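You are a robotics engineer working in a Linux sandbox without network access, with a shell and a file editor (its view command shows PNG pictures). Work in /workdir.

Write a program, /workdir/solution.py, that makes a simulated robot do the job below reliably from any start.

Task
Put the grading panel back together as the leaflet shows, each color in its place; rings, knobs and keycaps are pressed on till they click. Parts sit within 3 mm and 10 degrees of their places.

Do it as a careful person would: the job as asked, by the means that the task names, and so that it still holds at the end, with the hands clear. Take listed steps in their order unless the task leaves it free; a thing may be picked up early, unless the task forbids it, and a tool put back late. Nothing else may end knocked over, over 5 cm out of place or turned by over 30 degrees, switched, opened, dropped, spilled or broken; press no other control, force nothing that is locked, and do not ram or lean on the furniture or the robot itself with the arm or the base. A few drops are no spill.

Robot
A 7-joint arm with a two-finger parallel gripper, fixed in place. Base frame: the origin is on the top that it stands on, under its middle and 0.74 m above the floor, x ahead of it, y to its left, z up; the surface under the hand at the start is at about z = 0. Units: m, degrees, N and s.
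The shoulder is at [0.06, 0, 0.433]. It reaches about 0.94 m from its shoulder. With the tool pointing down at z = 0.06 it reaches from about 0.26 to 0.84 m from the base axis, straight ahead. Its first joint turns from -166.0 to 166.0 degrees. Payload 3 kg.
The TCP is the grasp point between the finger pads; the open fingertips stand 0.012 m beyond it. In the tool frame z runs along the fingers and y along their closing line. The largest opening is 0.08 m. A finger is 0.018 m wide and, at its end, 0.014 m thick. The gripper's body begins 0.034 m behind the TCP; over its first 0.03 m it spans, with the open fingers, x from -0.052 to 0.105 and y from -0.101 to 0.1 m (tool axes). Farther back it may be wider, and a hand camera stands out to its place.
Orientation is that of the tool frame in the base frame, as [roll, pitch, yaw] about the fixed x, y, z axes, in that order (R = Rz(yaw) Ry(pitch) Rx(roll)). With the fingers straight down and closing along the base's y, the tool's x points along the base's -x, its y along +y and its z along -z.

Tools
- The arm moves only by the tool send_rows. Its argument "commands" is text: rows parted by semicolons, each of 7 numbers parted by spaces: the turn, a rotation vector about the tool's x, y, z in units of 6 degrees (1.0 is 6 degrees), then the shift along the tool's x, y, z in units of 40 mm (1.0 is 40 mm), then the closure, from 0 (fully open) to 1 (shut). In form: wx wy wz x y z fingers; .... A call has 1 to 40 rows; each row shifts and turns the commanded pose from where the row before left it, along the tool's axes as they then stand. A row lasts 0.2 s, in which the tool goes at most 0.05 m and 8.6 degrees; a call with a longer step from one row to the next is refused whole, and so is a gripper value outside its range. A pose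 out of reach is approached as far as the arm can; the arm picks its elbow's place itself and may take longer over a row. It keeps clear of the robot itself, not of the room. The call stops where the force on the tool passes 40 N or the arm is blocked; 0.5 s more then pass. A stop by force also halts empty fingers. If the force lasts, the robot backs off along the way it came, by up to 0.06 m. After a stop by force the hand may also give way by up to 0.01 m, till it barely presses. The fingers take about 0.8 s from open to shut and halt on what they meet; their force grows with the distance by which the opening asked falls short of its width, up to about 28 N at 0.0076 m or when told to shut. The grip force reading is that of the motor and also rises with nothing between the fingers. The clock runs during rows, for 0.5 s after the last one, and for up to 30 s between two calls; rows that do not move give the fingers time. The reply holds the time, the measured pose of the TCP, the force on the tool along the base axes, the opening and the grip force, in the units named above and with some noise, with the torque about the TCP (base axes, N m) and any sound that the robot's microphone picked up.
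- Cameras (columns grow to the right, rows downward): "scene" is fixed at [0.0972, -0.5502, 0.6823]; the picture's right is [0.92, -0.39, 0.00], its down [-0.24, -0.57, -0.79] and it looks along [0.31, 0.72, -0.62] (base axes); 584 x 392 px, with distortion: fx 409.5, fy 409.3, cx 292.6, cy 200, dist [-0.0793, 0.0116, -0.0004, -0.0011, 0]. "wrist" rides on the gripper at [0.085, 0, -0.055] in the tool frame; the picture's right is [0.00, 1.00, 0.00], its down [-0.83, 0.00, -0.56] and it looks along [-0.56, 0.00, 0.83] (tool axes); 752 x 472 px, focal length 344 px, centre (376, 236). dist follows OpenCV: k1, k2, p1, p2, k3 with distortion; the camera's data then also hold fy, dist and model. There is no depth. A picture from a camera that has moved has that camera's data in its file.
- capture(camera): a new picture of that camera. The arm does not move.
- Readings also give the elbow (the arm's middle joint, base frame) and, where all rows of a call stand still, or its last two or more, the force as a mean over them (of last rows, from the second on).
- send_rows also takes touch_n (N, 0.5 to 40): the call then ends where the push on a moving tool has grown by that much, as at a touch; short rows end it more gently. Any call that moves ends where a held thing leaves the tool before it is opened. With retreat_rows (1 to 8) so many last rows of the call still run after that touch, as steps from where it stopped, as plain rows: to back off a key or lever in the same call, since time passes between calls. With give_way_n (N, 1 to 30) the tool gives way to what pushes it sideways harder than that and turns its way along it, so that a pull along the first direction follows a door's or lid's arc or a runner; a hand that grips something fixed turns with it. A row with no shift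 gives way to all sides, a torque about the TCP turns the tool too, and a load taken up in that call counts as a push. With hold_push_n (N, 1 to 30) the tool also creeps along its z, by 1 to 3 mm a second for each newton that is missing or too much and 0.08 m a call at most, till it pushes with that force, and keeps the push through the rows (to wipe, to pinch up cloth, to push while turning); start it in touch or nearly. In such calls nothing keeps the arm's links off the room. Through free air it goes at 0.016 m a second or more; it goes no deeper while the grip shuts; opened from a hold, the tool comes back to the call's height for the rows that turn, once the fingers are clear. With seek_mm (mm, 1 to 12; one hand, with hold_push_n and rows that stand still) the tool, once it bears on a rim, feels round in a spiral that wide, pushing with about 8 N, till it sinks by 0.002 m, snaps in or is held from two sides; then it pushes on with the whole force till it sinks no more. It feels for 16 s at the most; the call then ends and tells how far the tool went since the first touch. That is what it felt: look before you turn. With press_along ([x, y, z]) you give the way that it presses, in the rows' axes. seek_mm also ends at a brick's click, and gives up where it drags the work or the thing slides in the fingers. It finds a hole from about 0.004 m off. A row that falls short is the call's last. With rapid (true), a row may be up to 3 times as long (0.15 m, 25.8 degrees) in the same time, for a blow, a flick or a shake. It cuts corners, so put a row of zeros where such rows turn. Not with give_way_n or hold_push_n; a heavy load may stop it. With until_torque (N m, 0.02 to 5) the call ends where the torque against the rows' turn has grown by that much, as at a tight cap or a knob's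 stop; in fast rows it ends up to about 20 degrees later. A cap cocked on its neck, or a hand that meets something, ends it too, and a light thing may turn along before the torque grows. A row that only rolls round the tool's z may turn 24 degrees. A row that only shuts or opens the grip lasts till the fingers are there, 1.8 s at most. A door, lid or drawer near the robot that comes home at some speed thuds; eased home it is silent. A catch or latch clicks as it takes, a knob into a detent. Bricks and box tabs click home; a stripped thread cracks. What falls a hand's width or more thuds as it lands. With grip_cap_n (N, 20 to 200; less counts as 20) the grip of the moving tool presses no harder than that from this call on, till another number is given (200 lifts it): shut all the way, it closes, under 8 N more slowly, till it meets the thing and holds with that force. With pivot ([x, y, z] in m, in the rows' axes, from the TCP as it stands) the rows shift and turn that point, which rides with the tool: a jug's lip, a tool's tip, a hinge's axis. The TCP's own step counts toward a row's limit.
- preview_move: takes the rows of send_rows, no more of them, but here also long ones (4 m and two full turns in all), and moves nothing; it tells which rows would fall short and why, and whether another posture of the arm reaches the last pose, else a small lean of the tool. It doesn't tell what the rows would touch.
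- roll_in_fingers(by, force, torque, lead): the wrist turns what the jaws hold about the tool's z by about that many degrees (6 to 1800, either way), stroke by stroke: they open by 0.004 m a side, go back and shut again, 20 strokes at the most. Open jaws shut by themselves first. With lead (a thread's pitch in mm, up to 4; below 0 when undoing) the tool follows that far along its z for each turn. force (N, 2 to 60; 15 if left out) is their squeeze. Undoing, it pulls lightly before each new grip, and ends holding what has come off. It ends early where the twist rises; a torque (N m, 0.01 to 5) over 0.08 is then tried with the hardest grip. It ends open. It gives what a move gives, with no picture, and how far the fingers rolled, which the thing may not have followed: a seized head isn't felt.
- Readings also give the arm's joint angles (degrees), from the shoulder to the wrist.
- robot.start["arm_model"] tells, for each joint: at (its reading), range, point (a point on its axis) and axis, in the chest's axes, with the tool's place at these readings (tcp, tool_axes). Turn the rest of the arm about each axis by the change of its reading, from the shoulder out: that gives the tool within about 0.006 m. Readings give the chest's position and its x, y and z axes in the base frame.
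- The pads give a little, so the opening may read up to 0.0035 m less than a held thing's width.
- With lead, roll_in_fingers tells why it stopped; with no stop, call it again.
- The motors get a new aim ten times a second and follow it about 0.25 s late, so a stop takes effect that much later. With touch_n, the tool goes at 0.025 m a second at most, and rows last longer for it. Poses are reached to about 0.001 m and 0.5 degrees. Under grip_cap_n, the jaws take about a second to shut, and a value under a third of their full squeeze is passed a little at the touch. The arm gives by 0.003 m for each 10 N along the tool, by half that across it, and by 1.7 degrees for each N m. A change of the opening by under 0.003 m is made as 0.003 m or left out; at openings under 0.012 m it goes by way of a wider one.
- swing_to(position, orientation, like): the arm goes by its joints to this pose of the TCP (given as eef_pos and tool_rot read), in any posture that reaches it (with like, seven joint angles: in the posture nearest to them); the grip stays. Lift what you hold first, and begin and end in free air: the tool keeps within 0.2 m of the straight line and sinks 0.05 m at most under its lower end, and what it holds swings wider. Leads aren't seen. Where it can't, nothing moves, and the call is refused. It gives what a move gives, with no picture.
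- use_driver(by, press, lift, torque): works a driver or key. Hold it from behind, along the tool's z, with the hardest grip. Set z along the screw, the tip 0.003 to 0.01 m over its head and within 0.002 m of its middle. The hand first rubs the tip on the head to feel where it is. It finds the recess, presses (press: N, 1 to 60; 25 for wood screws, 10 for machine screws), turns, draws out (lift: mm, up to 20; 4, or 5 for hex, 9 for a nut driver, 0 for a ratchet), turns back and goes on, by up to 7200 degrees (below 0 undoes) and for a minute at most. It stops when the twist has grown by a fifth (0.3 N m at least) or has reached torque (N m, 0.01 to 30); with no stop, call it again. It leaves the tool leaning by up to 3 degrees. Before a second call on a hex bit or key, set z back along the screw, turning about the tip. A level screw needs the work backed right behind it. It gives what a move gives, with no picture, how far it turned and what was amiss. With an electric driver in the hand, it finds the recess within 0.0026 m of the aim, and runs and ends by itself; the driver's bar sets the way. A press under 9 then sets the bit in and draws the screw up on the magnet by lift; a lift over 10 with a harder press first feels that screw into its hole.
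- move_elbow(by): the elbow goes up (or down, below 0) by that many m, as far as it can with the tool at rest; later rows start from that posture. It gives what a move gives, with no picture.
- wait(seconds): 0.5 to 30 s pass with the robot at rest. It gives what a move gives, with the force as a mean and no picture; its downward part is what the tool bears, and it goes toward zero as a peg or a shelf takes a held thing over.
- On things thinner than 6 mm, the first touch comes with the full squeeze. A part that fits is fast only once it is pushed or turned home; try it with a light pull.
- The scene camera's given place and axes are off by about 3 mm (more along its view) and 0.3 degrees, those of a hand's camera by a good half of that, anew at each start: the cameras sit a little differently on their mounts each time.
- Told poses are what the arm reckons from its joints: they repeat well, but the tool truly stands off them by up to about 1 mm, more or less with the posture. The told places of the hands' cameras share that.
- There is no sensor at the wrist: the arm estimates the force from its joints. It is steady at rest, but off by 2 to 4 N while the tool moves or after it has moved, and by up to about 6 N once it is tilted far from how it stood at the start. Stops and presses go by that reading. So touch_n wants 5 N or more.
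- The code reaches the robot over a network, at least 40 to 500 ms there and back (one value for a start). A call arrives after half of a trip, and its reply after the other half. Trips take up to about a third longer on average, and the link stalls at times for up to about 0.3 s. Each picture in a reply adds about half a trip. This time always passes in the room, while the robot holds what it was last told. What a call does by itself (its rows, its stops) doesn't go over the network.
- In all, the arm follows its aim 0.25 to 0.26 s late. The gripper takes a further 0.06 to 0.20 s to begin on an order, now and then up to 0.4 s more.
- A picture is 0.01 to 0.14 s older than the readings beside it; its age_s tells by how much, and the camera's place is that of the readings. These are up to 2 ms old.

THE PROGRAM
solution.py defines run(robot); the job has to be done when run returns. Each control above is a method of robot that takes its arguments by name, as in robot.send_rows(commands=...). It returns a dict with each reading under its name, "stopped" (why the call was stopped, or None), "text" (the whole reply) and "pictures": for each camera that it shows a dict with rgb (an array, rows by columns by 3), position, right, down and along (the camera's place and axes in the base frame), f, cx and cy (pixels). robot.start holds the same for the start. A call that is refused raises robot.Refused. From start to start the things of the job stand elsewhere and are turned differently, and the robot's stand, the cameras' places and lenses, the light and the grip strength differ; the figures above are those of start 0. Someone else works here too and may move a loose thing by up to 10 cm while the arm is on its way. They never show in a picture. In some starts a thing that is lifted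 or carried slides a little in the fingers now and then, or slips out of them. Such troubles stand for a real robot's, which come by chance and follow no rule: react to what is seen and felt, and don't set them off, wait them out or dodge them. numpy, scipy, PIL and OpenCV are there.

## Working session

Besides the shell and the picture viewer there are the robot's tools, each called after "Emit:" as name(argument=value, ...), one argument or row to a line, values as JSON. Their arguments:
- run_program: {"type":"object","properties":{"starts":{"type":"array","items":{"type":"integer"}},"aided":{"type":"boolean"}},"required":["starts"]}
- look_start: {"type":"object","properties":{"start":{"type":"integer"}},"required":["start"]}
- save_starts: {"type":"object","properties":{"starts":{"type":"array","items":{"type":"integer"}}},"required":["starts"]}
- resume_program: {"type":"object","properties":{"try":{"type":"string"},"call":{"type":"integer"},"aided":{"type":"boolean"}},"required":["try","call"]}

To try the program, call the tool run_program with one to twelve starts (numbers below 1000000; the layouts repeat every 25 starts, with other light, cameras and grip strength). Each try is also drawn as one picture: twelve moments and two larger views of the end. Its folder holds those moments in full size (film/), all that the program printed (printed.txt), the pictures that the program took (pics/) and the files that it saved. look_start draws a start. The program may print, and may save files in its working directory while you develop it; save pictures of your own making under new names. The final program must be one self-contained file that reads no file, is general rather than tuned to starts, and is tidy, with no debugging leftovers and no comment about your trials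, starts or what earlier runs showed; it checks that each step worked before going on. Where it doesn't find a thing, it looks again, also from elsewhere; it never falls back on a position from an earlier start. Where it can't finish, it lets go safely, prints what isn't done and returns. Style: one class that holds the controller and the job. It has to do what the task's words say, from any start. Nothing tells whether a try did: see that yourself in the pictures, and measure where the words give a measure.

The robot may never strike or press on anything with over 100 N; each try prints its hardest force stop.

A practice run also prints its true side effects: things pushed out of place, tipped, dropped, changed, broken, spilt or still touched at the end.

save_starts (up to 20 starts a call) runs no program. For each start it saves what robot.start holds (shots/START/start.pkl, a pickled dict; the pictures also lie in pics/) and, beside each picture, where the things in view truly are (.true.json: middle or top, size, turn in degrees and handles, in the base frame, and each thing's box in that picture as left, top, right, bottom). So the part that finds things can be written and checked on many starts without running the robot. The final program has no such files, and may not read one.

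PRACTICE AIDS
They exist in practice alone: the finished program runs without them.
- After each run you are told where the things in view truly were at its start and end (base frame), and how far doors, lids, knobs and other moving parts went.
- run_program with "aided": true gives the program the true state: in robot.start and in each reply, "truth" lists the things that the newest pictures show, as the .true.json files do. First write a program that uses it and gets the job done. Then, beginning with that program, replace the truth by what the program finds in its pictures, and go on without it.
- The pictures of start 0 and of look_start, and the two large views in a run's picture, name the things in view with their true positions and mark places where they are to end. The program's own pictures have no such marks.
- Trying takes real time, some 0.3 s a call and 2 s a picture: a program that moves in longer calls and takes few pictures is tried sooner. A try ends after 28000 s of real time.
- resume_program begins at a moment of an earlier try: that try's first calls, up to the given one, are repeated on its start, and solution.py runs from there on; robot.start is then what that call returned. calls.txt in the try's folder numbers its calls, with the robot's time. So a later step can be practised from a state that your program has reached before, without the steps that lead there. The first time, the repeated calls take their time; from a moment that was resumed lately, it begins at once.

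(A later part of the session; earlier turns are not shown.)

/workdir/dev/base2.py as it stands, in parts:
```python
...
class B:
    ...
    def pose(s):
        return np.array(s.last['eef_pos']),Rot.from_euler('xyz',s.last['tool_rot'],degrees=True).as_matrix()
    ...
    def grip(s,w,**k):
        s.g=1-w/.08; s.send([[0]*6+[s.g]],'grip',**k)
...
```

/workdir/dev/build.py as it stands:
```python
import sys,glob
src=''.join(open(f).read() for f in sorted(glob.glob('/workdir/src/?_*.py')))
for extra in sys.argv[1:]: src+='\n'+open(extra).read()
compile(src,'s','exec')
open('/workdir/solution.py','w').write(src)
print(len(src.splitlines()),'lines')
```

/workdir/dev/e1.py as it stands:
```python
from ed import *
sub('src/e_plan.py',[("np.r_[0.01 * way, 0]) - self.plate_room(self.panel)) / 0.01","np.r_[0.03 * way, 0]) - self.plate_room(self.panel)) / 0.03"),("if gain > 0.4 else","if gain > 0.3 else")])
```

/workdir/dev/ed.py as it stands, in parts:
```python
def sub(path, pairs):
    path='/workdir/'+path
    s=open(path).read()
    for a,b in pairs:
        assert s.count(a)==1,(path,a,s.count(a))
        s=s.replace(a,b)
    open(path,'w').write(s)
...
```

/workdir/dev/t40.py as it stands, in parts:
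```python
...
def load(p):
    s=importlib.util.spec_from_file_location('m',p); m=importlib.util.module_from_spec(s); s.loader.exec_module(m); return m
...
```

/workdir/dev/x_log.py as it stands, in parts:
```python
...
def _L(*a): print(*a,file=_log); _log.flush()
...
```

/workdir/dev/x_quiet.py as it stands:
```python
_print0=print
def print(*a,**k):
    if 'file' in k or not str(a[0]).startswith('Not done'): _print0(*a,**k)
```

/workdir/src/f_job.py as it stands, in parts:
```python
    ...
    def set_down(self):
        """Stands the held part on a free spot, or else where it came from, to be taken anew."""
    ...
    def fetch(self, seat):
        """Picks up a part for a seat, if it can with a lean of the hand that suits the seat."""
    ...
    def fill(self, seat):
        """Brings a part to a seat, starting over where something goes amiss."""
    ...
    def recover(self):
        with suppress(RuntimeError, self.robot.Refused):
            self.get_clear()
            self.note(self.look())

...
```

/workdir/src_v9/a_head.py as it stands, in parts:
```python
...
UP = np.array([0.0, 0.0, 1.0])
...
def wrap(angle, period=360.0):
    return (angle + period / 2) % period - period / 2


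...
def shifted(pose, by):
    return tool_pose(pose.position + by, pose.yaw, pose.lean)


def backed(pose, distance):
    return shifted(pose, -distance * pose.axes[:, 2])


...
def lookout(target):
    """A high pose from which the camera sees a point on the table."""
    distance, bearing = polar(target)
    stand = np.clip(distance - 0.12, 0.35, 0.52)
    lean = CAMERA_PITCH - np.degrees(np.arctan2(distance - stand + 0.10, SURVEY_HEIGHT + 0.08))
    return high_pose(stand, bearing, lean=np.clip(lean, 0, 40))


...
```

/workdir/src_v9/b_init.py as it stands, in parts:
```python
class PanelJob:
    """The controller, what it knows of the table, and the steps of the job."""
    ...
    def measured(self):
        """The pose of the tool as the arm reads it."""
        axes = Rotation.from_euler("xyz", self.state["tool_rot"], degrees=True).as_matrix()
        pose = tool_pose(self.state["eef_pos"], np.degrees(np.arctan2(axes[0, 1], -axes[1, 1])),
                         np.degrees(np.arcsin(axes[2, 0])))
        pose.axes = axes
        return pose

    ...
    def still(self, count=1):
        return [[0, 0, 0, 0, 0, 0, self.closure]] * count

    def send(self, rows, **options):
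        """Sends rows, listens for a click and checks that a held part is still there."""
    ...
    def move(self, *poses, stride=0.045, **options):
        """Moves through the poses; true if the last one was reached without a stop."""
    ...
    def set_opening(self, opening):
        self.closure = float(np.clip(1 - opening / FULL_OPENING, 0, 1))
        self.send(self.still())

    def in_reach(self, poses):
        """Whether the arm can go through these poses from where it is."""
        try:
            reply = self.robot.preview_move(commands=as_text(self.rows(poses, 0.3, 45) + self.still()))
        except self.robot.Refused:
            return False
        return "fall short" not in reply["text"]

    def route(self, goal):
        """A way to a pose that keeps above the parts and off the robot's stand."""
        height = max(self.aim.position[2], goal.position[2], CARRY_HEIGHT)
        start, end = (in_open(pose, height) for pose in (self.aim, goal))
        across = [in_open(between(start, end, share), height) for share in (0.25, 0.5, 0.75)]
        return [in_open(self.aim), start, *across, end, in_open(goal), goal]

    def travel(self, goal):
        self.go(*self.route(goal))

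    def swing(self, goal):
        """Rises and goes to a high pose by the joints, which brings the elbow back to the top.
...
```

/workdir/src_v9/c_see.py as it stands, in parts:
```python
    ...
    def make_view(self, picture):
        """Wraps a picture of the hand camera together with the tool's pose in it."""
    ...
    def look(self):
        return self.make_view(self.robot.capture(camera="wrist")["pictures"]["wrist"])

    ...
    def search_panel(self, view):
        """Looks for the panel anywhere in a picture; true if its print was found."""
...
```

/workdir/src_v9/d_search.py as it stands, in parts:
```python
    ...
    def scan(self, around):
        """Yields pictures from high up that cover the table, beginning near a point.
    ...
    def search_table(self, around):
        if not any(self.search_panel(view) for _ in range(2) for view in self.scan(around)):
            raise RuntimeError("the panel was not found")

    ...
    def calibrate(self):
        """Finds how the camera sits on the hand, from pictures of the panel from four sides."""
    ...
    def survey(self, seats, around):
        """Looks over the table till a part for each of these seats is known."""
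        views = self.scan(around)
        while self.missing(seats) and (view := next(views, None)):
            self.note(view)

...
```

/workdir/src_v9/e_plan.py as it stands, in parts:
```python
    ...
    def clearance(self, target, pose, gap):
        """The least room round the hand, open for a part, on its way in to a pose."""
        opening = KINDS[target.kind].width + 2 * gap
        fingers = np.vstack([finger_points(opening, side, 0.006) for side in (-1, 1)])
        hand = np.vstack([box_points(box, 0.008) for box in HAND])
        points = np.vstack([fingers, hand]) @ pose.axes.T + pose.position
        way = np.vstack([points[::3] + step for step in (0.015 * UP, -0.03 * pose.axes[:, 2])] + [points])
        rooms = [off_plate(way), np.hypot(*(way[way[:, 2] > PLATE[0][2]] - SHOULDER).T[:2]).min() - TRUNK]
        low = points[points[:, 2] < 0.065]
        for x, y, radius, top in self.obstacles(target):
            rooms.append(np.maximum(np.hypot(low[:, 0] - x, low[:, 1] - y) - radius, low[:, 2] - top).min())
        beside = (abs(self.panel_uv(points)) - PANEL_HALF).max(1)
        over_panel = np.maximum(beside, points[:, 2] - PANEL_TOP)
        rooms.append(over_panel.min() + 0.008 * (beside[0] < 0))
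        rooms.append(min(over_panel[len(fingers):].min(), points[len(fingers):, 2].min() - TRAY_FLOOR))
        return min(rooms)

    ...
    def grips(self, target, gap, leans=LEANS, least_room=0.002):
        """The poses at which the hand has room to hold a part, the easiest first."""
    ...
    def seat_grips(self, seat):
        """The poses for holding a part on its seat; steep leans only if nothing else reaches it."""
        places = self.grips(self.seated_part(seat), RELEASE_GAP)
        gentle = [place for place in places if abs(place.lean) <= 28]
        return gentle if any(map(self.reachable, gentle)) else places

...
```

```bash
cd /workdir; cat dev/off.py; cat dev/x_exp.py; cat dev/ed.py; python3 - <<'EOF'
import json,glob
f=sorted(glob.glob('shots/*/pics/*wrist.true.json'))[0]
d=json.load(open(f)); print(f); 
for t in (d if isinstance(d,list) else d['things'] if 'things' in d else [d]): print(t)
EOF
```

```text
import sys,json,pickle,glob,time
import numpy as np,cv2
sys.path.insert(0,'/workdir/dev')
import os
if os.path.exists('/workdir/src/b_init.py'):
    src=''.join(open(f).read() for f in sorted(glob.glob('/workdir/src/?_*.py')))
else:
    src=open('/workdir/src/a_head.py').read()+'''class PanelJob:
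    def __init__(self,robot):
        self.state=robot.start; self.panel=None; self.held=None; self.mount_error=np.zeros(6)
        self.seats=[Record(kind=k,colour=c,uv=uv,done=False) for st in LEAFLET for k,c,uv in st]
        p=robot.start['pictures']['wrist']; R=Rotation.from_euler('xyz',robot.start['tool_rot'],degrees=True).as_matrix()
        self.mount_axes=R.T@Rotation.from_matrix(np.stack([p[k] for k in ('right','down','along')],1)).as_matrix(); self.mount_place=R.T@(p['position']-robot.start['eef_pos'])
'''+open('/workdir/src/c_see.py').read()
open('/tmp/sol_off.py','w').write(src)
exec(compile(src,'/tmp/sol_off.py','exec'))
from lay import *
def job(i): return PanelJob(Record(start=pickle.load(open(f'/workdir/shots/{i}/start.pkl','rb')),Refused=ValueError))
def loadpic(f):
    p=json.load(open(f[:-4]+'.json')); p['rgb']=cv2.imread(f)[...,::-1].copy(); p['position']=np.array(p['position']); return p
TR=[('keycap','purple'),('knob','white'),('keycap','yellow'),('keycap','teal'),('knob','white'),('keycap','orange'),('knob','red'),('keycap','purple'),('knob','green'),('keycap','yellow'),('knob','blue'),('keycap','orange'),('knob','white'),('keycap','teal')]
def truth(i):
    t=layout(i%25); o,a=room(i%25); g=[x for x in t if x['name']=='green knob']
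    if g: d=np.array(g[0]['centre'][:2])-o; a=np.degrees(np.arctan2(d[1],d[0]))+90
    out=[(k,c,q) for (k,c),q in zip(TR,tray@R2(a).T+o)]
    for x in t:
        if x['name']=='trackball ring': out.append(('ring','silver',np.array(x['centre'][:2])))
        elif 'trackball' in x['name']: out.append(('ball',x['name'].split()[0],np.array(x['centre'][:2])))
    return out
def draw(J,view,parts,s=1):
    im=cv2.resize(view.rgb,None,fx=s,fy=s,interpolation=cv2.INTER_CUBIC)
    for p in parts:
        for q in project(view,J.outline(view,p)[0]): cv2.circle(im,tuple(np.round((q+.5)*s-.5).astype(int)),0,(0,255,0),-1)
        q=project(view,p.centre)*s; cv2.putText(im,'%s %.2f'%((p.colour or '?')[:2],getattr(p,'quality',0)),(int(q[0])+8,int(q[1])-8),0,.4,(255,255,0),1)
    return im
def judge(J,view,i,parts,tol=.012):
    T=truth(i); used=set(); good=[];bad=[];miss=[]
    for p in parts:
        m=[k for k,t in enumerate(T) if t[0]==p.kind and np.linalg.norm(t[2]-p.centre[:2])<tol]
        if m: used.add(m[0]); good.append((p,T[m[0]]))
        else: bad.append(p)
    for k,t in enumerate(T):
        px=project(view,np.r_[t[2],.012]+rim(KINDS[t[0]].width/2+.003,0))
        if k not in used and sample(view.free,px[None]).min()>.99: miss.append(t)
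    return good,bad,miss

def run(robot):
    robot.start["pictures"]=robot.capture(camera="wrist")["pictures"]
    J=PanelJob(robot); J.closure=1-.025/.08
    p=J.aim; way=heading(p.yaw+180); at=0.0
    for stride,rise in ((.002,.004),(.002,.004),(.001,.004),(.002,.004),(.001,.004)):
        J.aim=J.measured()
        J.move(shifted(p,(at+.008)*way-.001*UP))
        J.move(shifted(p,(at+.026)*way+(rise-.001)*UP),stride=stride)
        s=J.state; m=J.measured(); got=(m.position-p.position)@way
        print(stride,'cmd %.1f got %.1f z %.1f'%((at+.026)*1e3,got*1e3,m.position[2]*1e3),s['wrist_force'],(s['stopped'] or '')[:60])
        at=got-.010
        J.move(shifted(p,(at-.005)*way+.002*UP)); J.aim=J.measured(); J.move(shifted(p,at*way))
    J.move(backed(J.aim,.06))
def sub(path, pairs):
    path='/workdir/'+path
    s=open(path).read()
    for a,b in pairs:
        assert s.count(a)==1,(path,a,s.count(a))
        s=s.replace(a,b)
    open(path,'w').write(s)
def cut(path,a,b,new=''):
    path='/workdir/'+path
    s=open(path).read(); i=s.index(a); j=s.index(b,i); open(path,'w').write(s[:i]+new+s[j:])
shots/0/pics/000_wrist.true.json
{'name': 'grading panel', 'centre': [0.342, 0.256, 0.019], 'size': [0.29, 0.18, 0.038], 'yaw': 98.0, 'tilt': 0, 'foot_top_z': [0.0, 0.038], 'box': [602, 0, 752, 79]}
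{'name': 'black trackball', 'centre': [0.295, 0.49, 0.022], 'size': [0.034, 0.034, 0.034], 'yaw': 90.0, 'tilt': 0, 'foot_top_z': [0.005, 0.039]}
{'name': 'grey trackball', 'centre': [0.38, 0.49, 0.022], 'size': [0.034, 0.034, 0.034], 'yaw': 90.0, 'tilt': 0, 'foot_top_z': [0.005, 0.039]}
{'name': 'white trackball', 'centre': [0.21, 0.49, 0.022], 'size': [0.034, 0.034, 0.034], 'yaw': 90.0, 'tilt': 0, 'foot_top_z': [0.005, 0.039]}
{'name': 'trackball ring', 'centre': [0.217, 0.632, 0.011], 'size': [0.058, 0.058, 0.014], 'yaw': -107.0, 'tilt': 0, 'foot_top_z': [0.004, 0.018]}
{'name': 'trackball ring', 'centre': [0.295, 0.59, 0.011], 'size': [0.058, 0.058, 0.014], 'yaw': 90.0, 'tilt': 0, 'foot_top_z': [0.004, 0.018]}
{'name': 'trackball ring', 'centre': [0.38, 0.59, 0.011], 'size': [0.058, 0.058, 0.014], 'yaw': 90.0, 'tilt': 0, 'foot_top_z': [0.004, 0.018]}
{'name': 'red knob', 'centre': [0.284, 0.019, 0.014], 'size': [0.018, 0.018, 0.019], 'yaw': 90.0, 'tilt': 0, 'foot_top_z': [0.004, 0.023]}
{'name': 'green knob', 'centre': [0.283, -0.121, 0.014], 'size': [0.018, 0.018, 0.019], 'yaw': 90.0, 'tilt': 0, 'foot_top_z': [0.004, 0.023]}
{'name': 'blue knob', 'centre': [0.334, -0.051, 0.014], 'size': [0.018, 0.018, 0.019], 'yaw': 90.0, 'tilt': 0, 'foot_top_z': [0.004, 0.023]}
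{'name': 'white knob', 'centre': [0.184, -0.05, 0.014], 'size': [0.018, 0.018, 0.019], 'yaw': 90.0, 'tilt': 0, 'foot_top_z': [0.004, 0.023]}
{'name': 'white knob', 'centre': [0.234, -0.051, 0.014], 'size': [0.018, 0.018, 0.019], 'yaw': 90.0, 'tilt': 0, 'foot_top_z': [0.004, 0.023]}
{'name': 'white knob', 'centre': [0.384, 0.019, 0.014], 'size': [0.018, 0.018, 0.019], 'yaw': 90.0, 'tilt': 0, 'foot_top_z': [0.004, 0.023], 'box': [504, 0, 529, 11]}
{'name': 'yellow keycap', 'centre': [0.183, -0.12, 0.012], 'size': [0.019, 0.019, 0.015], 'yaw': -99.0, 'tilt': 0, 'foot_top_z': [0.004, 0.019]}
{'name': 'yellow keycap', 'centre': [0.334, 0.019, 0.012], 'size': [0.019, 0.019, 0.015], 'yaw': -90.0, 'tilt': 0, 'foot_top_z': [0.004, 0.019]}
{'name': 'teal keycap', 'centre': [0.234, 0.019, 0.012], 'size': [0.019, 0.019, 0.015], 'yaw': -81.0, 'tilt': 0, 'foot_top_z': [0.004, 0.019]}
```

```bash
cd /workdir; cat > dev/x_col.py <<'EOF'
# practice only: drops knobs and keycaps on the way and takes pictures of them
_sets=[]
def _things(J):
    T=J.robot.truth or []
    return T.get('things',[]) if isinstance(T,dict) else T
def _drop(J,seat,rng):
    places=[p for p in J.seat_grips(seat) if p.lean==J.held.grip.lean]
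    place=next(filter(J.reachable,places),None)
    if not place: return False
    goal=backed(shifted(place,0.02*UP),0.035)
    rows=J.rows(J.route(goal)+[shifted(place,0.02*UP)],0.045,7.5)+J.still(2)
    k=int(rng.integers(0,len(rows)-2)) if rng.random()<.6 else int(rng.integers(max(0,len(rows)-8),len(rows)-2))
    rows=[list(r) for r in rows]
    for r in rows[k:]: r[6]=0.6
    _L('!! DROP at row',k,'of',len(rows))
    J.held=None; J.send(rows[:k+3]); J.aim=J.measured(); J.last_place=J.aim.position
    J.move(backed(J.aim,.04)); J.set_opening(0.0)
    return True
def _assemble(J):
    rng=np.random.default_rng(int(J.robot.start['pictures']['wrist']['rgb'][::7,::7].sum()))
    if not J.search_panel(J.make_view(J.robot.start["pictures"]["wrist"])): J.search_table(J.aim.position)
    J.calibrate(); J.survey(J.seats,J.panel)
    small=J.seats[6:]
    D=[small[i] for i in rng.permutation(14)[:9]]
    for seat in J.seats:
        if not any(seat is d for d in D): J.fill(seat)
    for seat in D:
        try:
            J.fetch(seat)
            old=[np.array(o) for o in J.robot.known.get(seat.colour+' '+seat.kind,[])]
            if not _drop(J,seat,rng): J.set_down(); continue
            S=dict(kind=seat.kind,colour=seat.colour,last=J.last_place,high=[],near=[],truth=None); _sets.append(S)
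            for v in islice(J.scan(J.last_place),4):
                S['high'].append(J.robot.n)
                for t in _things(J):
                    if t['name']==seat.colour+' '+seat.kind and all(np.linalg.norm(np.array(t['centre'])-o)>.004 for o in old): S['truth']=t
            t=S['truth']; _L('!! STRAY',t and {a:b for a,b in t.items() if a!='box'})
            if t and t['centre'][2]>0:
                target=Record(kind='ball',centre=np.array(t['centre'])+.045*UP,axes=np.eye(3))
                G=J.grips(target,0.0); used=[]
                for g in G:
                    if all(abs(wrap(g.yaw-u))>70 for u in used) and len(used)<4 and g.cost<G[0].cost+4:
                        if J.in_reach(J.route(backed(g,.02))): used.append(g.yaw); g.use=True
                for g in sorted([g for g in G if hasattr(g,'use')],key=lambda g:g.twist):
                    J.travel(backed(g,.02)); J.look(); S['near'].append(J.robot.n)
                J.parts=[p for p in J.parts if np.linalg.norm(p.centre[:2]-t['centre'][:2])>.015]
            J.swing(lookout(J.panel))
        except (RuntimeError,J.robot.Refused) as e:
            _L('!! trouble',e); J.recover()
            if J.held: J.set_down()
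        _pickle.dump(_sets,open('sets.pkl','wb'))
PanelJob.assemble=_assemble
EOF
python3 dev/build.py dev/x_log.py dev/x_quiet.py dev/x_col.py
```

```text
1579 lines
```

Emit:
run_program(
  starts=[518,522,503,511],
  aided=true,
)

```text
start 518: the program crashed; ended at 424 s after 274 calls; force stops 1, the hardest at 40 N; side effects: none; picture: runs/055_start518/film.png
truly, at the start (base frame, m): grading panel middle [0.363, -0.003, 0.019], turned -128.0 degrees; black trackball middle [0.555, 0.138, 0.022], turned 45.0 degrees; grey trackball middle [0.615, 0.078, 0.022], turned 45.0 degrees; white trackball middle [0.495, 0.198, 0.022], turned 45.0 degrees; trackball ring middle [0.626, 0.208, 0.011], turned 45.0 degrees; trackball ring middle [0.686, 0.148, 0.011], turned 45.0 degrees; red knob middle [0.227, -0.185, 0.014], turned 44.0 degrees; green knob middle [0.126, -0.282, 0.014], turned 44.0 degrees; blue knob middle [0.211, -0.27, 0.014], turned 44.0 degrees; white knob middle [0.107, -0.161, 0.014], turned 44.0 degrees; white knob middle [0.142, -0.197, 0.014], turned 44.0 degrees; white knob middle [0.296, -0.258, 0.014], turned 44.0 degrees; yellow keycap middle [0.057, -0.21, 0.012], turned -145.0 degrees; yellow keycap middle [0.261, -0.221, 0.012], turned -136.0 degrees; teal keycap middle [0.192, -0.149, 0.012], turned -127.0 degrees; teal keycap middle [0.245, -0.306, 0.012], turned -145.0 degrees
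truly, at the end (base frame, m): grading panel middle [0.362, -0.002, 0.019], turned -128.0 degrees; black trackball middle [0.383, 0.098, 0.029], turned 45.0 degrees; grey trackball middle [0.326, 0.026, 0.029], turned 30.0 degrees; white trackball middle [0.27, -0.046, 0.029], turned 1.0 degrees; trackball ring middle [0.383, 0.099, 0.033], turned 91.0 degrees; trackball ring middle [0.326, 0.026, 0.033], turned 45.0 degrees; trackball ring middle [0.269, -0.046, 0.033], turned 11.0 degrees; red knob middle [0.227, -0.185, 0.014], turned 44.0 degrees; green knob middle [0.126, -0.282, 0.014], turned 44.0 degrees; blue knob middle [0.211, -0.27, 0.014], turned 44.0 degrees; white knob middle [0.107, -0.161, 0.014], turned 44.0 degrees; white knob middle [0.142, -0.197, 0.014], turned 44.0 degrees; white knob middle [0.345, -0.135, 0.038], turned 58.0 degrees; yellow keycap middle [0.307, -0.068, 0.034], turned 42.0 degrees; yellow keycap middle [0.43, 0.05, 0.037], turned -38.0 degrees; teal keycap middle [0.192, -0.149, 0.012], turned -127.0 degrees
calls 274 pics 62 real 386 s
Traceback (most recent call last):
  File "solution.py", line 1519, in run
    try: _run(p)
         ~~~~^^^
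  File "solution.py", line 1444, in run
    PanelJob(robot).run()
    ~~~~~~~~~~~~~~~~~~~^^
  File "solution.py", line 1436, in run
    self.assemble()
    ~~~~~~~~~~~~~^^
  File "solution.py", line 1567, in _assemble
    G=J.grips(target,0.0); used=[]
  File "solution.py", line 1063, in grips
    room = self.clearance(target, pose, gap)
  File "solution.py", line 1045, in clearance
    rooms.append(np.maximum(np.hypot(low[:, 0] - x, low[:, 1] - y) - radius, low[:, 2] - top).min())
                 ~~~~~~~~~~~~~~~~~~~~~~~~~~~~~~~~~~~~~~~~~~~~~~~~~~~~~~~~~~~~~~~~~~~~~~~~~~~~~~~~^^
ValueError: zero-size array to reduction operation minimum which has no identity

start 522: the program crashed; ended at 385 s after 244 calls; force stops 0; side effects: none; picture: runs/055_start522/film.png
truly, at the start (base frame, m): grading panel middle [0.279, 0.401, 0.019], turned -88.0 degrees; black trackball middle [0.295, 0.64, 0.022], turned 90.0 degrees; grey trackball middle [0.38, 0.64, 0.022], turned 90.0 degrees; white trackball middle [0.21, 0.64, 0.022], turned 90.0 degrees; trackball ring middle [0.09, 0.678, 0.007], turned 24.0 degrees; trackball ring middle [0.295, 0.74, 0.011], turned 90.0 degrees; trackball ring middle [0.38, 0.74, 0.011], turned 90.0 degrees; red knob middle [0.29, 0.179, 0.014], turned 86.0 degrees; green knob middle [0.282, 0.039, 0.014], turned 86.0 degrees; blue knob middle [0.336, 0.106, 0.014], turned 86.0 degrees; white knob middle [0.186, 0.115, 0.014], turned 86.0 degrees; white knob middle [0.236, 0.112, 0.014], turned 86.0 degrees; white knob middle [0.39, 0.172, 0.014], turned 86.0 degrees; yellow keycap middle [0.182, 0.045, 0.012], turned -103.0 degrees; yellow keycap middle [0.34, 0.176, 0.012], turned -94.0 degrees; teal keycap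 middle [0.24, 0.182, 0.012], turned -85.0 degrees
truly, at the end (base frame, m): grading panel middle [0.279, 0.4, 0.019], turned -88.0 degrees; black trackball middle [0.229, 0.491, 0.029], turned 90.0 degrees; grey trackball middle [0.233, 0.399, 0.029], turned 90.0 degrees; white trackball middle [0.236, 0.307, 0.029], turned 76.0 degrees; trackball ring middle [0.229, 0.491, 0.033], turned 7.0 degrees; trackball ring middle [0.233, 0.399, 0.033], turned -30.0 degrees; trackball ring middle [0.236, 0.307, 0.033], turned -60.0 degrees; red knob middle [0.29, 0.179, 0.014], turned 86.0 degrees; green knob middle [0.282, 0.039, 0.014], turned 86.0 degrees; blue knob middle [0.34, 0.317, 0.035], turned 156.0 degrees; white knob middle [0.186, 0.115, 0.014], turned 86.0 degrees; white knob middle [0.35, 0.288, 0.038], turned 130.0 degrees; white knob middle [0.349, 0.334, 0.038], turned 103.0 degrees; yellow keycap middle [0.182, 0.045, 0.012], turned -103.0 degrees; yellow keycap middle [0.296, 0.517, 0.037], turned 2.0 degrees; teal keycap middle [0.24, 0.182, 0.012], turned -85.0 degrees
calls 244 pics 54 real 365 s
Traceback (most recent call last):
  File "solution.py", line 1519, in run
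    try: _run(p)
         ~~~~^^^
  File "solution.py", line 1444, in run
    PanelJob(robot).run()
    ~~~~~~~~~~~~~~~~~~~^^
  File "solution.py", line 1436, in run
    self.assemble()
    ~~~~~~~~~~~~~^^
  File "solution.py", line 1567, in _assemble
    G=J.grips(target,0.0); used=[]
  File "solution.py", line 1063, in grips
    room = self.clearance(target, pose, gap)
  File "solution.py", line 1045, in clearance
    rooms.append(np.maximum(np.hypot(low[:, 0] - x, low[:, 1] - y) - radius, low[:, 2] - top).min())
                 ~~~~~~~~~~~~~~~~~~~~~~~~~~~~~~~~~~~~~~~~~~~~~~~~~~~~~~~~~~~~~~~~~~~~~~~~~~~~~~~~^^
ValueError: zero-size array to reduction operation minimum which has no identity

start 503: the program crashed; ended at 455 s after 306 calls; force stops 0; side effects: none; picture: runs/055_start503/film.png
truly, at the start (base frame, m): grading panel middle [0.42, -0.051, 0.019], turned 47.0 degrees; black trackball middle [0.555, 0.138, 0.022], turned 45.0 degrees; grey trackball middle [0.615, 0.078, 0.022], turned 45.0 degrees; white trackball middle [0.495, 0.198, 0.022], turned 45.0 degrees; trackball ring middle [0.601, 0.293, 0.011], turned -124.0 degrees; trackball ring middle [0.626, 0.209, 0.011], turned 45.0 degrees; trackball ring middle [0.686, 0.148, 0.011], turned 45.0 degrees; red knob middle [0.24, -0.182, 0.014], turned 47.0 degrees; green knob middle [0.145, -0.285, 0.014], turned 47.0 degrees; blue knob middle [0.229, -0.267, 0.014], turned 47.0 degrees; white knob middle [0.119, -0.166, 0.014], turned 47.0 degrees; white knob middle [0.155, -0.2, 0.014], turned 47.0 degrees; white knob middle [0.313, -0.25, 0.014], turned 47.0 degrees; yellow keycap middle [0.071, -0.217, 0.012], turned -142.0 degrees; yellow keycap middle [0.276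, -0.216, 0.012], turned -133.0 degrees; teal keycap middle [0.203, -0.148, 0.012], turned -124.0 degrees
truly, at the end (base frame, m): grading panel middle [0.42, -0.051, 0.019], turned 47.0 degrees; black trackball middle [0.389, -0.15, 0.029], turned 8.0 degrees; grey trackball middle [0.453, -0.083, 0.029], turned 15.0 degrees; white trackball middle [0.516, -0.016, 0.029], turned 15.0 degrees; trackball ring middle [0.453, -0.083, 0.033], turned -170.0 degrees; trackball ring middle [0.39, -0.15, 0.033], turned 30.0 degrees; trackball ring middle [0.516, -0.016, 0.033], turned 30.0 degrees; red knob middle [0.291, -0.088, 0.038], turned 78.0 degrees; green knob middle [0.145, -0.285, 0.014], turned 47.0 degrees; blue knob middle [0.354, -0.021, 0.038], turned 108.0 degrees; white knob middle [0.119, -0.166, 0.014], turned 47.0 degrees; white knob middle [0.155, -0.2, 0.014], turned 47.0 degrees; white knob middle [0.421, 0.004, 0.036], turned 94.0 degrees; yellow keycap middle [0.304, -0.153, 0.01], turned -44.0 degrees; yellow keycap middle [0.325, -0.121, 0.037], turned -43.0 degrees; teal keycap middle [0.203, -0.148, 0.012], turned -124.0 degrees
calls 306 pics 70 real 414 s
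Traceback (most recent call last):
  File "solution.py", line 1519, in run
    try: _run(p)
         ~~~~^^^
  File "solution.py", line 1444, in run
    PanelJob(robot).run()
    ~~~~~~~~~~~~~~~~~~~^^
  File "solution.py", line 1436, in run
    self.assemble()
    ~~~~~~~~~~~~~^^
  File "solution.py", line 1567, in _assemble
    G=J.grips(target,0.0); used=[]
  File "solution.py", line 1063, in grips
    room = self.clearance(target, pose, gap)
  File "solution.py", line 1045, in clearance
    rooms.append(np.maximum(np.hypot(low[:, 0] - x, low[:, 1] - y) - radius, low[:, 2] - top).min())
                 ~~~~~~~~~~~~~~~~~~~~~~~~~~~~~~~~~~~~~~~~~~~~~~~~~~~~~~~~~~~~~~~~~~~~~~~~~~~~~~~~^^
ValueError: zero-size array to reduction operation minimum which has no identity

start 511: the program crashed; ended at 512 s after 348 calls; force stops 0; side effects: none; picture: runs/055_start511/film.png
truly, at the start (base frame, m): grading panel middle [0.265, 0.354, 0.019], turned 178.0 degrees; black trackball middle [0.26, 0.579, 0.022], turned 84.0 degrees; grey trackball middle [0.345, 0.57, 0.022], turned 84.0 degrees; white trackball middle [0.175, 0.587, 0.022], turned 84.0 degrees; trackball ring middle [0.27, 0.678, 0.011], turned 84.0 degrees; trackball ring middle [0.354, 0.67, 0.011], turned 84.0 degrees; red knob middle [0.286, 0.115, 0.014], turned 90.0 degrees; green knob middle [0.288, -0.025, 0.014], turned 90.0 degrees; blue knob middle [0.337, 0.046, 0.014], turned 90.0 degrees; white knob middle [0.187, 0.045, 0.014], turned 90.0 degrees; white knob middle [0.237, 0.045, 0.014], turned 90.0 degrees; white knob middle [0.386, 0.116, 0.014], turned 90.0 degrees; yellow keycap middle [0.188, -0.025, 0.012], turned -99.0 degrees; yellow keycap middle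 [0.336, 0.116, 0.012], turned -90.0 degrees; teal keycap middle [0.236, 0.115, 0.012], turned -81.0 degrees; teal keycap middle [0.387, 0.046, 0.012], turned -99.0 degrees
truly, at the end (base frame, m): grading panel middle [0.265, 0.353, 0.019], turned 178.0 degrees; black trackball middle [0.359, 0.395, 0.029], turned 71.0 degrees; grey trackball middle [0.268, 0.399, 0.029], turned 85.0 degrees; white trackball middle [0.176, 0.403, 0.029], turned 81.0 degrees; trackball ring middle [0.267, 0.399, 0.033], turned 128.0 degrees; trackball ring middle [0.359, 0.395, 0.033], turned 132.0 degrees; trackball ring middle [0.175, 0.403, 0.033], turned 115.0 degrees; red knob middle [0.358, 0.223, 0.01], turned 118.0 degrees; green knob middle [0.337, -0.029, 0.014], turned 91.0 degrees; blue knob middle [0.337, 0.046, 0.014], turned 90.0 degrees; white knob middle [0.187, 0.045, 0.014], turned 90.0 degrees; white knob middle [0.237, 0.045, 0.014], turned 90.0 degrees; white knob middle [0.148, 0.29, 0.038], turned -74.0 degrees; yellow keycap middle [0.188, -0.025, 0.012], turned -99.0 degrees; yellow keycap middle [0.38, 0.327, 0.037], turned -93.0 degrees; teal keycap middle [0.309, 0.295, 0.036], turned -123.0 degrees
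calls 348 pics 80 real 446 s
Traceback (most recent call last):
  File "solution.py", line 1519, in run
    try: _run(p)
         ~~~~^^^
  File "solution.py", line 1444, in run
    PanelJob(robot).run()
    ~~~~~~~~~~~~~~~~~~~^^
  File "solution.py", line 1436, in run
    self.assemble()
    ~~~~~~~~~~~~~^^
  File "solution.py", line 1567, in _assemble
    G=J.grips(target,0.0); used=[]
  File "solution.py", line 1063, in grips
    room = self.clearance(target, pose, gap)
  File "solution.py", line 1045, in clearance
    rooms.append(np.maximum(np.hypot(low[:, 0] - x, low[:, 1] - y) - radius, low[:, 2] - top).min())
                 ~~~~~~~~~~~~~~~~~~~~~~~~~~~~~~~~~~~~~~~~~~~~~~~~~~~~~~~~~~~~~~~~~~~~~~~~~~~~~~~~^^
ValueError: zero-size array to reduction operation minimum which has no identity
```

```bash
cd /workdir/dev; python3 - <<'EOF'
from ed import *
sub('src/e_plan.py',[("""        low = points[points[:, 2] < 0.065]
""","""        low = points[points[:, 2] < max(0.065, pose.position[2])]
""")])
EOF
cd ..; grep -h -E "STRAY|DROP|trouble" runs/055_*/log.txt | cut -c1-220; python3 dev/build.py dev/x_log.py dev/x_quiet.py dev/x_col.py
```

```text
!! DROP at row 14 of 22
!! STRAY {'name': 'yellow keycap', 'centre': [0.303, -0.154, 0.01], 'size': [0.019, 0.019, 0.015], 'yaw': -47.0, 'tilt': 90, 'foot_top_z': [0.0, 0.019]}
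!! DROP at row 7 of 16
!! STRAY None
!! DROP at row 7 of 12
!! STRAY {'name': 'white knob', 'centre': [0.421, 0.004, 0.036], 'size': [0.018, 0.018, 0.019], 'yaw': 94.0, 'tilt': 0, 'foot_top_z': [0.026, 0.045]}
!! DROP at row 11 of 17
!! STRAY None
!! DROP at row 1 of 14
!! STRAY {'name': 'green knob', 'centre': [0.337, -0.029, 0.014], 'size': [0.018, 0.018, 0.019], 'yaw': 91.0, 'tilt': 0, 'foot_top_z': [0.004, 0.023]}
!! DROP at row 7 of 14
!! STRAY {'name': 'red knob', 'centre': [0.358, 0.223, 0.01], 'size': [0.018, 0.018, 0.019], 'yaw': 118.0, 'tilt': 0, 'foot_top_z': [0.0, 0.019]}
!! DROP at row 6 of 10
!! STRAY {'name': 'teal keycap', 'centre': [0.309, 0.295, 0.036], 'size': [0.019, 0.019, 0.015], 'yaw': -123.0, 'tilt': 90, 'foot_top_z': [0.026, 0.045]}
!! DROP at row 16 of 22
!! STRAY None
!! DROP at row 14 of 22
!! STRAY {'name': 'yellow keycap', 'centre': [0.307, -0.068, 0.034], 'size': [0.019, 0.019, 0.015], 'yaw': 42.0, 'tilt': 180, 'foot_top_z': [0.026, 0.041]}
!! DROP at row 7 of 13
!! STRAY {'name': 'blue knob', 'centre': [0.34, 0.317, 0.035], 'size': [0.018, 0.018, 0.019], 'yaw': 156.0, 'tilt': 90, 'foot_top_z': [0.022, 0.048]}
1579 lines
```

```bash
cd /workdir; for s in 503 511; do grep -E "STRAY|DROP|trouble|TRUTH new|-- pick" runs/055_start$s/log.txt | tail -22 | cut -c1-150; echo; done
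```

```text
-- pick ball black [552.4, 139.4, 21.0] pose [552.4, 139.4, 28.5] yaw 195 twist 179 lean 0 rough 0 cost 0.0
   TRUTH new black trackball [0.389, -0.15, 0.029] 8.0 13
-- pick ball grey [613.6, 79.1, 21.0] pose [613.6, 79.1, 28.5] yaw 195 twist 187 lean 0 rough 0 cost 0.0
-- pick ball white [495.1, 198.7, 21.0] pose [495.1, 198.7, 28.5] yaw 210 twist 185 lean 0 rough 0 cost 0.0
-- pick ring silver [624.8, 209.0, 11.0] pose [624.8, 209.0, 21.0] yaw 165 twist 145 lean 0 rough 26 cost 0.2
-- pick ring silver [601.0, 293.5, 11.0] pose [601.0, 293.5, 21.0] yaw 210 twist 182 lean 0 rough 32 cost 0.1
-- pick ring silver [684.5, 150.2, 11.0] pose [684.5, 150.2, 21.0] yaw 195 twist 181 lean 0 rough 27 cost 0.0
-- pick knob red [238.6, -179.6, 13.5] pose [239.0, -180.1, 22.6] yaw 135 twist 180 lean 12 rough 16 cost 1.2
-- pick knob blue [228.0, -264.7, 13.5] pose [228.0, -264.7, 21.0] yaw 120 twist 178 lean 0 rough 15 cost 0.0
-- pick keycap yellow [274.5, -214.9, 11.5] pose [274.5, -214.9, 19.0] yaw 137 twist 182 lean 0 rough 31 cost 0.1
-- pick keycap teal [264.5, -298.4, 11.5] pose [264.5, -298.4, 19.0] yaw 129 twist 184 lean 0 rough 15 cost 0.0
-- pick keycap purple [192.0, -231.7, 11.5] pose [192.0, -231.7, 19.0] yaw 137 twist 197 lean 0 rough 18 cost 1.3
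-- pick keycap yellow [69.4, -214.8, 11.5] pose [70.1, -215.6, 21.4] yaw 128 twist 207 lean 20 rough 17 cost 2.1
!! DROP at row 14 of 22
   TRUTH new yellow keycap [0.303, -0.154, 0.01] -47.0 90
!! STRAY {'name': 'yellow keycap', 'centre': [0.303, -0.154, 0.01], 'size': [0.019, 0.019, 0.015], 'yaw': -47.0, 'tilt': 90, 'foot_top_z': [0.0, 0.019
-- pick keycap orange [180.2, -316.0, 11.5] pose [180.2, -316.0, 19.0] yaw 146 twist 215 lean 0 rough 17 cost 0.2
!! DROP at row 7 of 16
!! STRAY None
-- pick knob white [310.5, -248.9, 13.5] pose [310.5, -248.9, 21.0] yaw 135 twist 180 lean 0 rough 27 cost 0.0
!! DROP at row 7 of 12
!! STRAY {'name': 'white knob', 'centre': [0.421, 0.004, 0.036], 'size': [0.018, 0.018, 0.019], 'yaw': 94.0, 'tilt': 0, 'foot_top_z': [0.026, 0.045]}

-- pick ring silver [107.2, 708.2, 11.0] pose [107.2, 708.2, 21.0] yaw 345 twist 259 lean 0 rough 28 cost 0.4
-- pick ring silver [355.7, 668.5, 11.0] pose [355.7, 668.5, 21.0] yaw 210 twist 144 lean 0 rough 28 cost 0.2
-- pick knob white [387.0, 116.1, 13.5] pose [387.0, 116.1, 21.0] yaw 195 twist 175 lean 0 rough 26 cost 0.0
-- pick keycap yellow [337.3, 115.0, 11.5] pose [337.3, 115.0, 19.0] yaw 180 twist 157 lean 0 rough 32 cost 0.2
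-- pick keycap teal [386.5, 45.9, 11.5] pose [386.5, 45.9, 19.0] yaw 172 twist 164 lean 0 rough 29 cost 0.1
-- pick keycap purple [287.6, 45.4, 11.5] pose [288.2, 45.4, 20.6] yaw 180 twist 171 lean 12 rough 27 cost 1.3
-- pick keycap purple [188.0, 114.3, 11.5] pose [189.4, 114.1, 21.8] yaw 170 twist 146 lean 28 rough 23 cost 5.2
-- pick keycap orange [337.1, -24.4, 11.5] pose [337.1, -24.4, 19.0] yaw 189 twist 194 lean 0 rough 30 cost 0.1
!! DROP at row 11 of 17
!! STRAY None
-- pick knob green [288.1, -25.4, 13.5] pose [288.7, -25.4, 22.6] yaw 180 twist 185 lean 12 rough 23 cost 1.2
!! DROP at row 1 of 14
   TRUTH new green knob [0.337, -0.029, 0.014] 91.0 0
!! STRAY {'name': 'green knob', 'centre': [0.337, -0.029, 0.014], 'size': [0.018, 0.018, 0.019], 'yaw': 91.0, 'tilt': 0, 'foot_top_z': [0.004, 0.023]}
-- pick knob red [287.2, 114.6, 13.5] pose [287.2, 114.6, 21.0] yaw 180 twist 153 lean 0 rough 31 cost 2.5
!! DROP at row 7 of 14
   TRUTH new red knob [0.358, 0.223, 0.01] 118.0 0
!! STRAY {'name': 'red knob', 'centre': [0.358, 0.223, 0.01], 'size': [0.018, 0.018, 0.019], 'yaw': 118.0, 'tilt': 0, 'foot_top_z': [0.0, 0.019]}
-- pick keycap teal [237.3, 114.1, 11.5] pose [238.3, 114.3, 21.4] yaw 189 twist 162 lean 20 rough 48 cost 3.0
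!! DROP at row 6 of 10
   TRUTH new teal keycap [0.309, 0.295, 0.036] -123.0 90
!! STRAY {'name': 'teal keycap', 'centre': [0.309, 0.295, 0.036], 'size': [0.019, 0.019, 0.015], 'yaw': -123.0, 'tilt': 90, 'foot_top_z': [0.026, 0.04
```

```bash
cd /workdir; sed -i 's/D=\[small\[i\] for i in rng.permutation(14)\[:9\]\]/D=[small[i] for i in rng.permutation(10)[:8]]/' dev/x_col.py; python3 dev/build.py dev/x_log.py dev/x_quiet.py dev/x_col.py
```

```text
1579 lines
```

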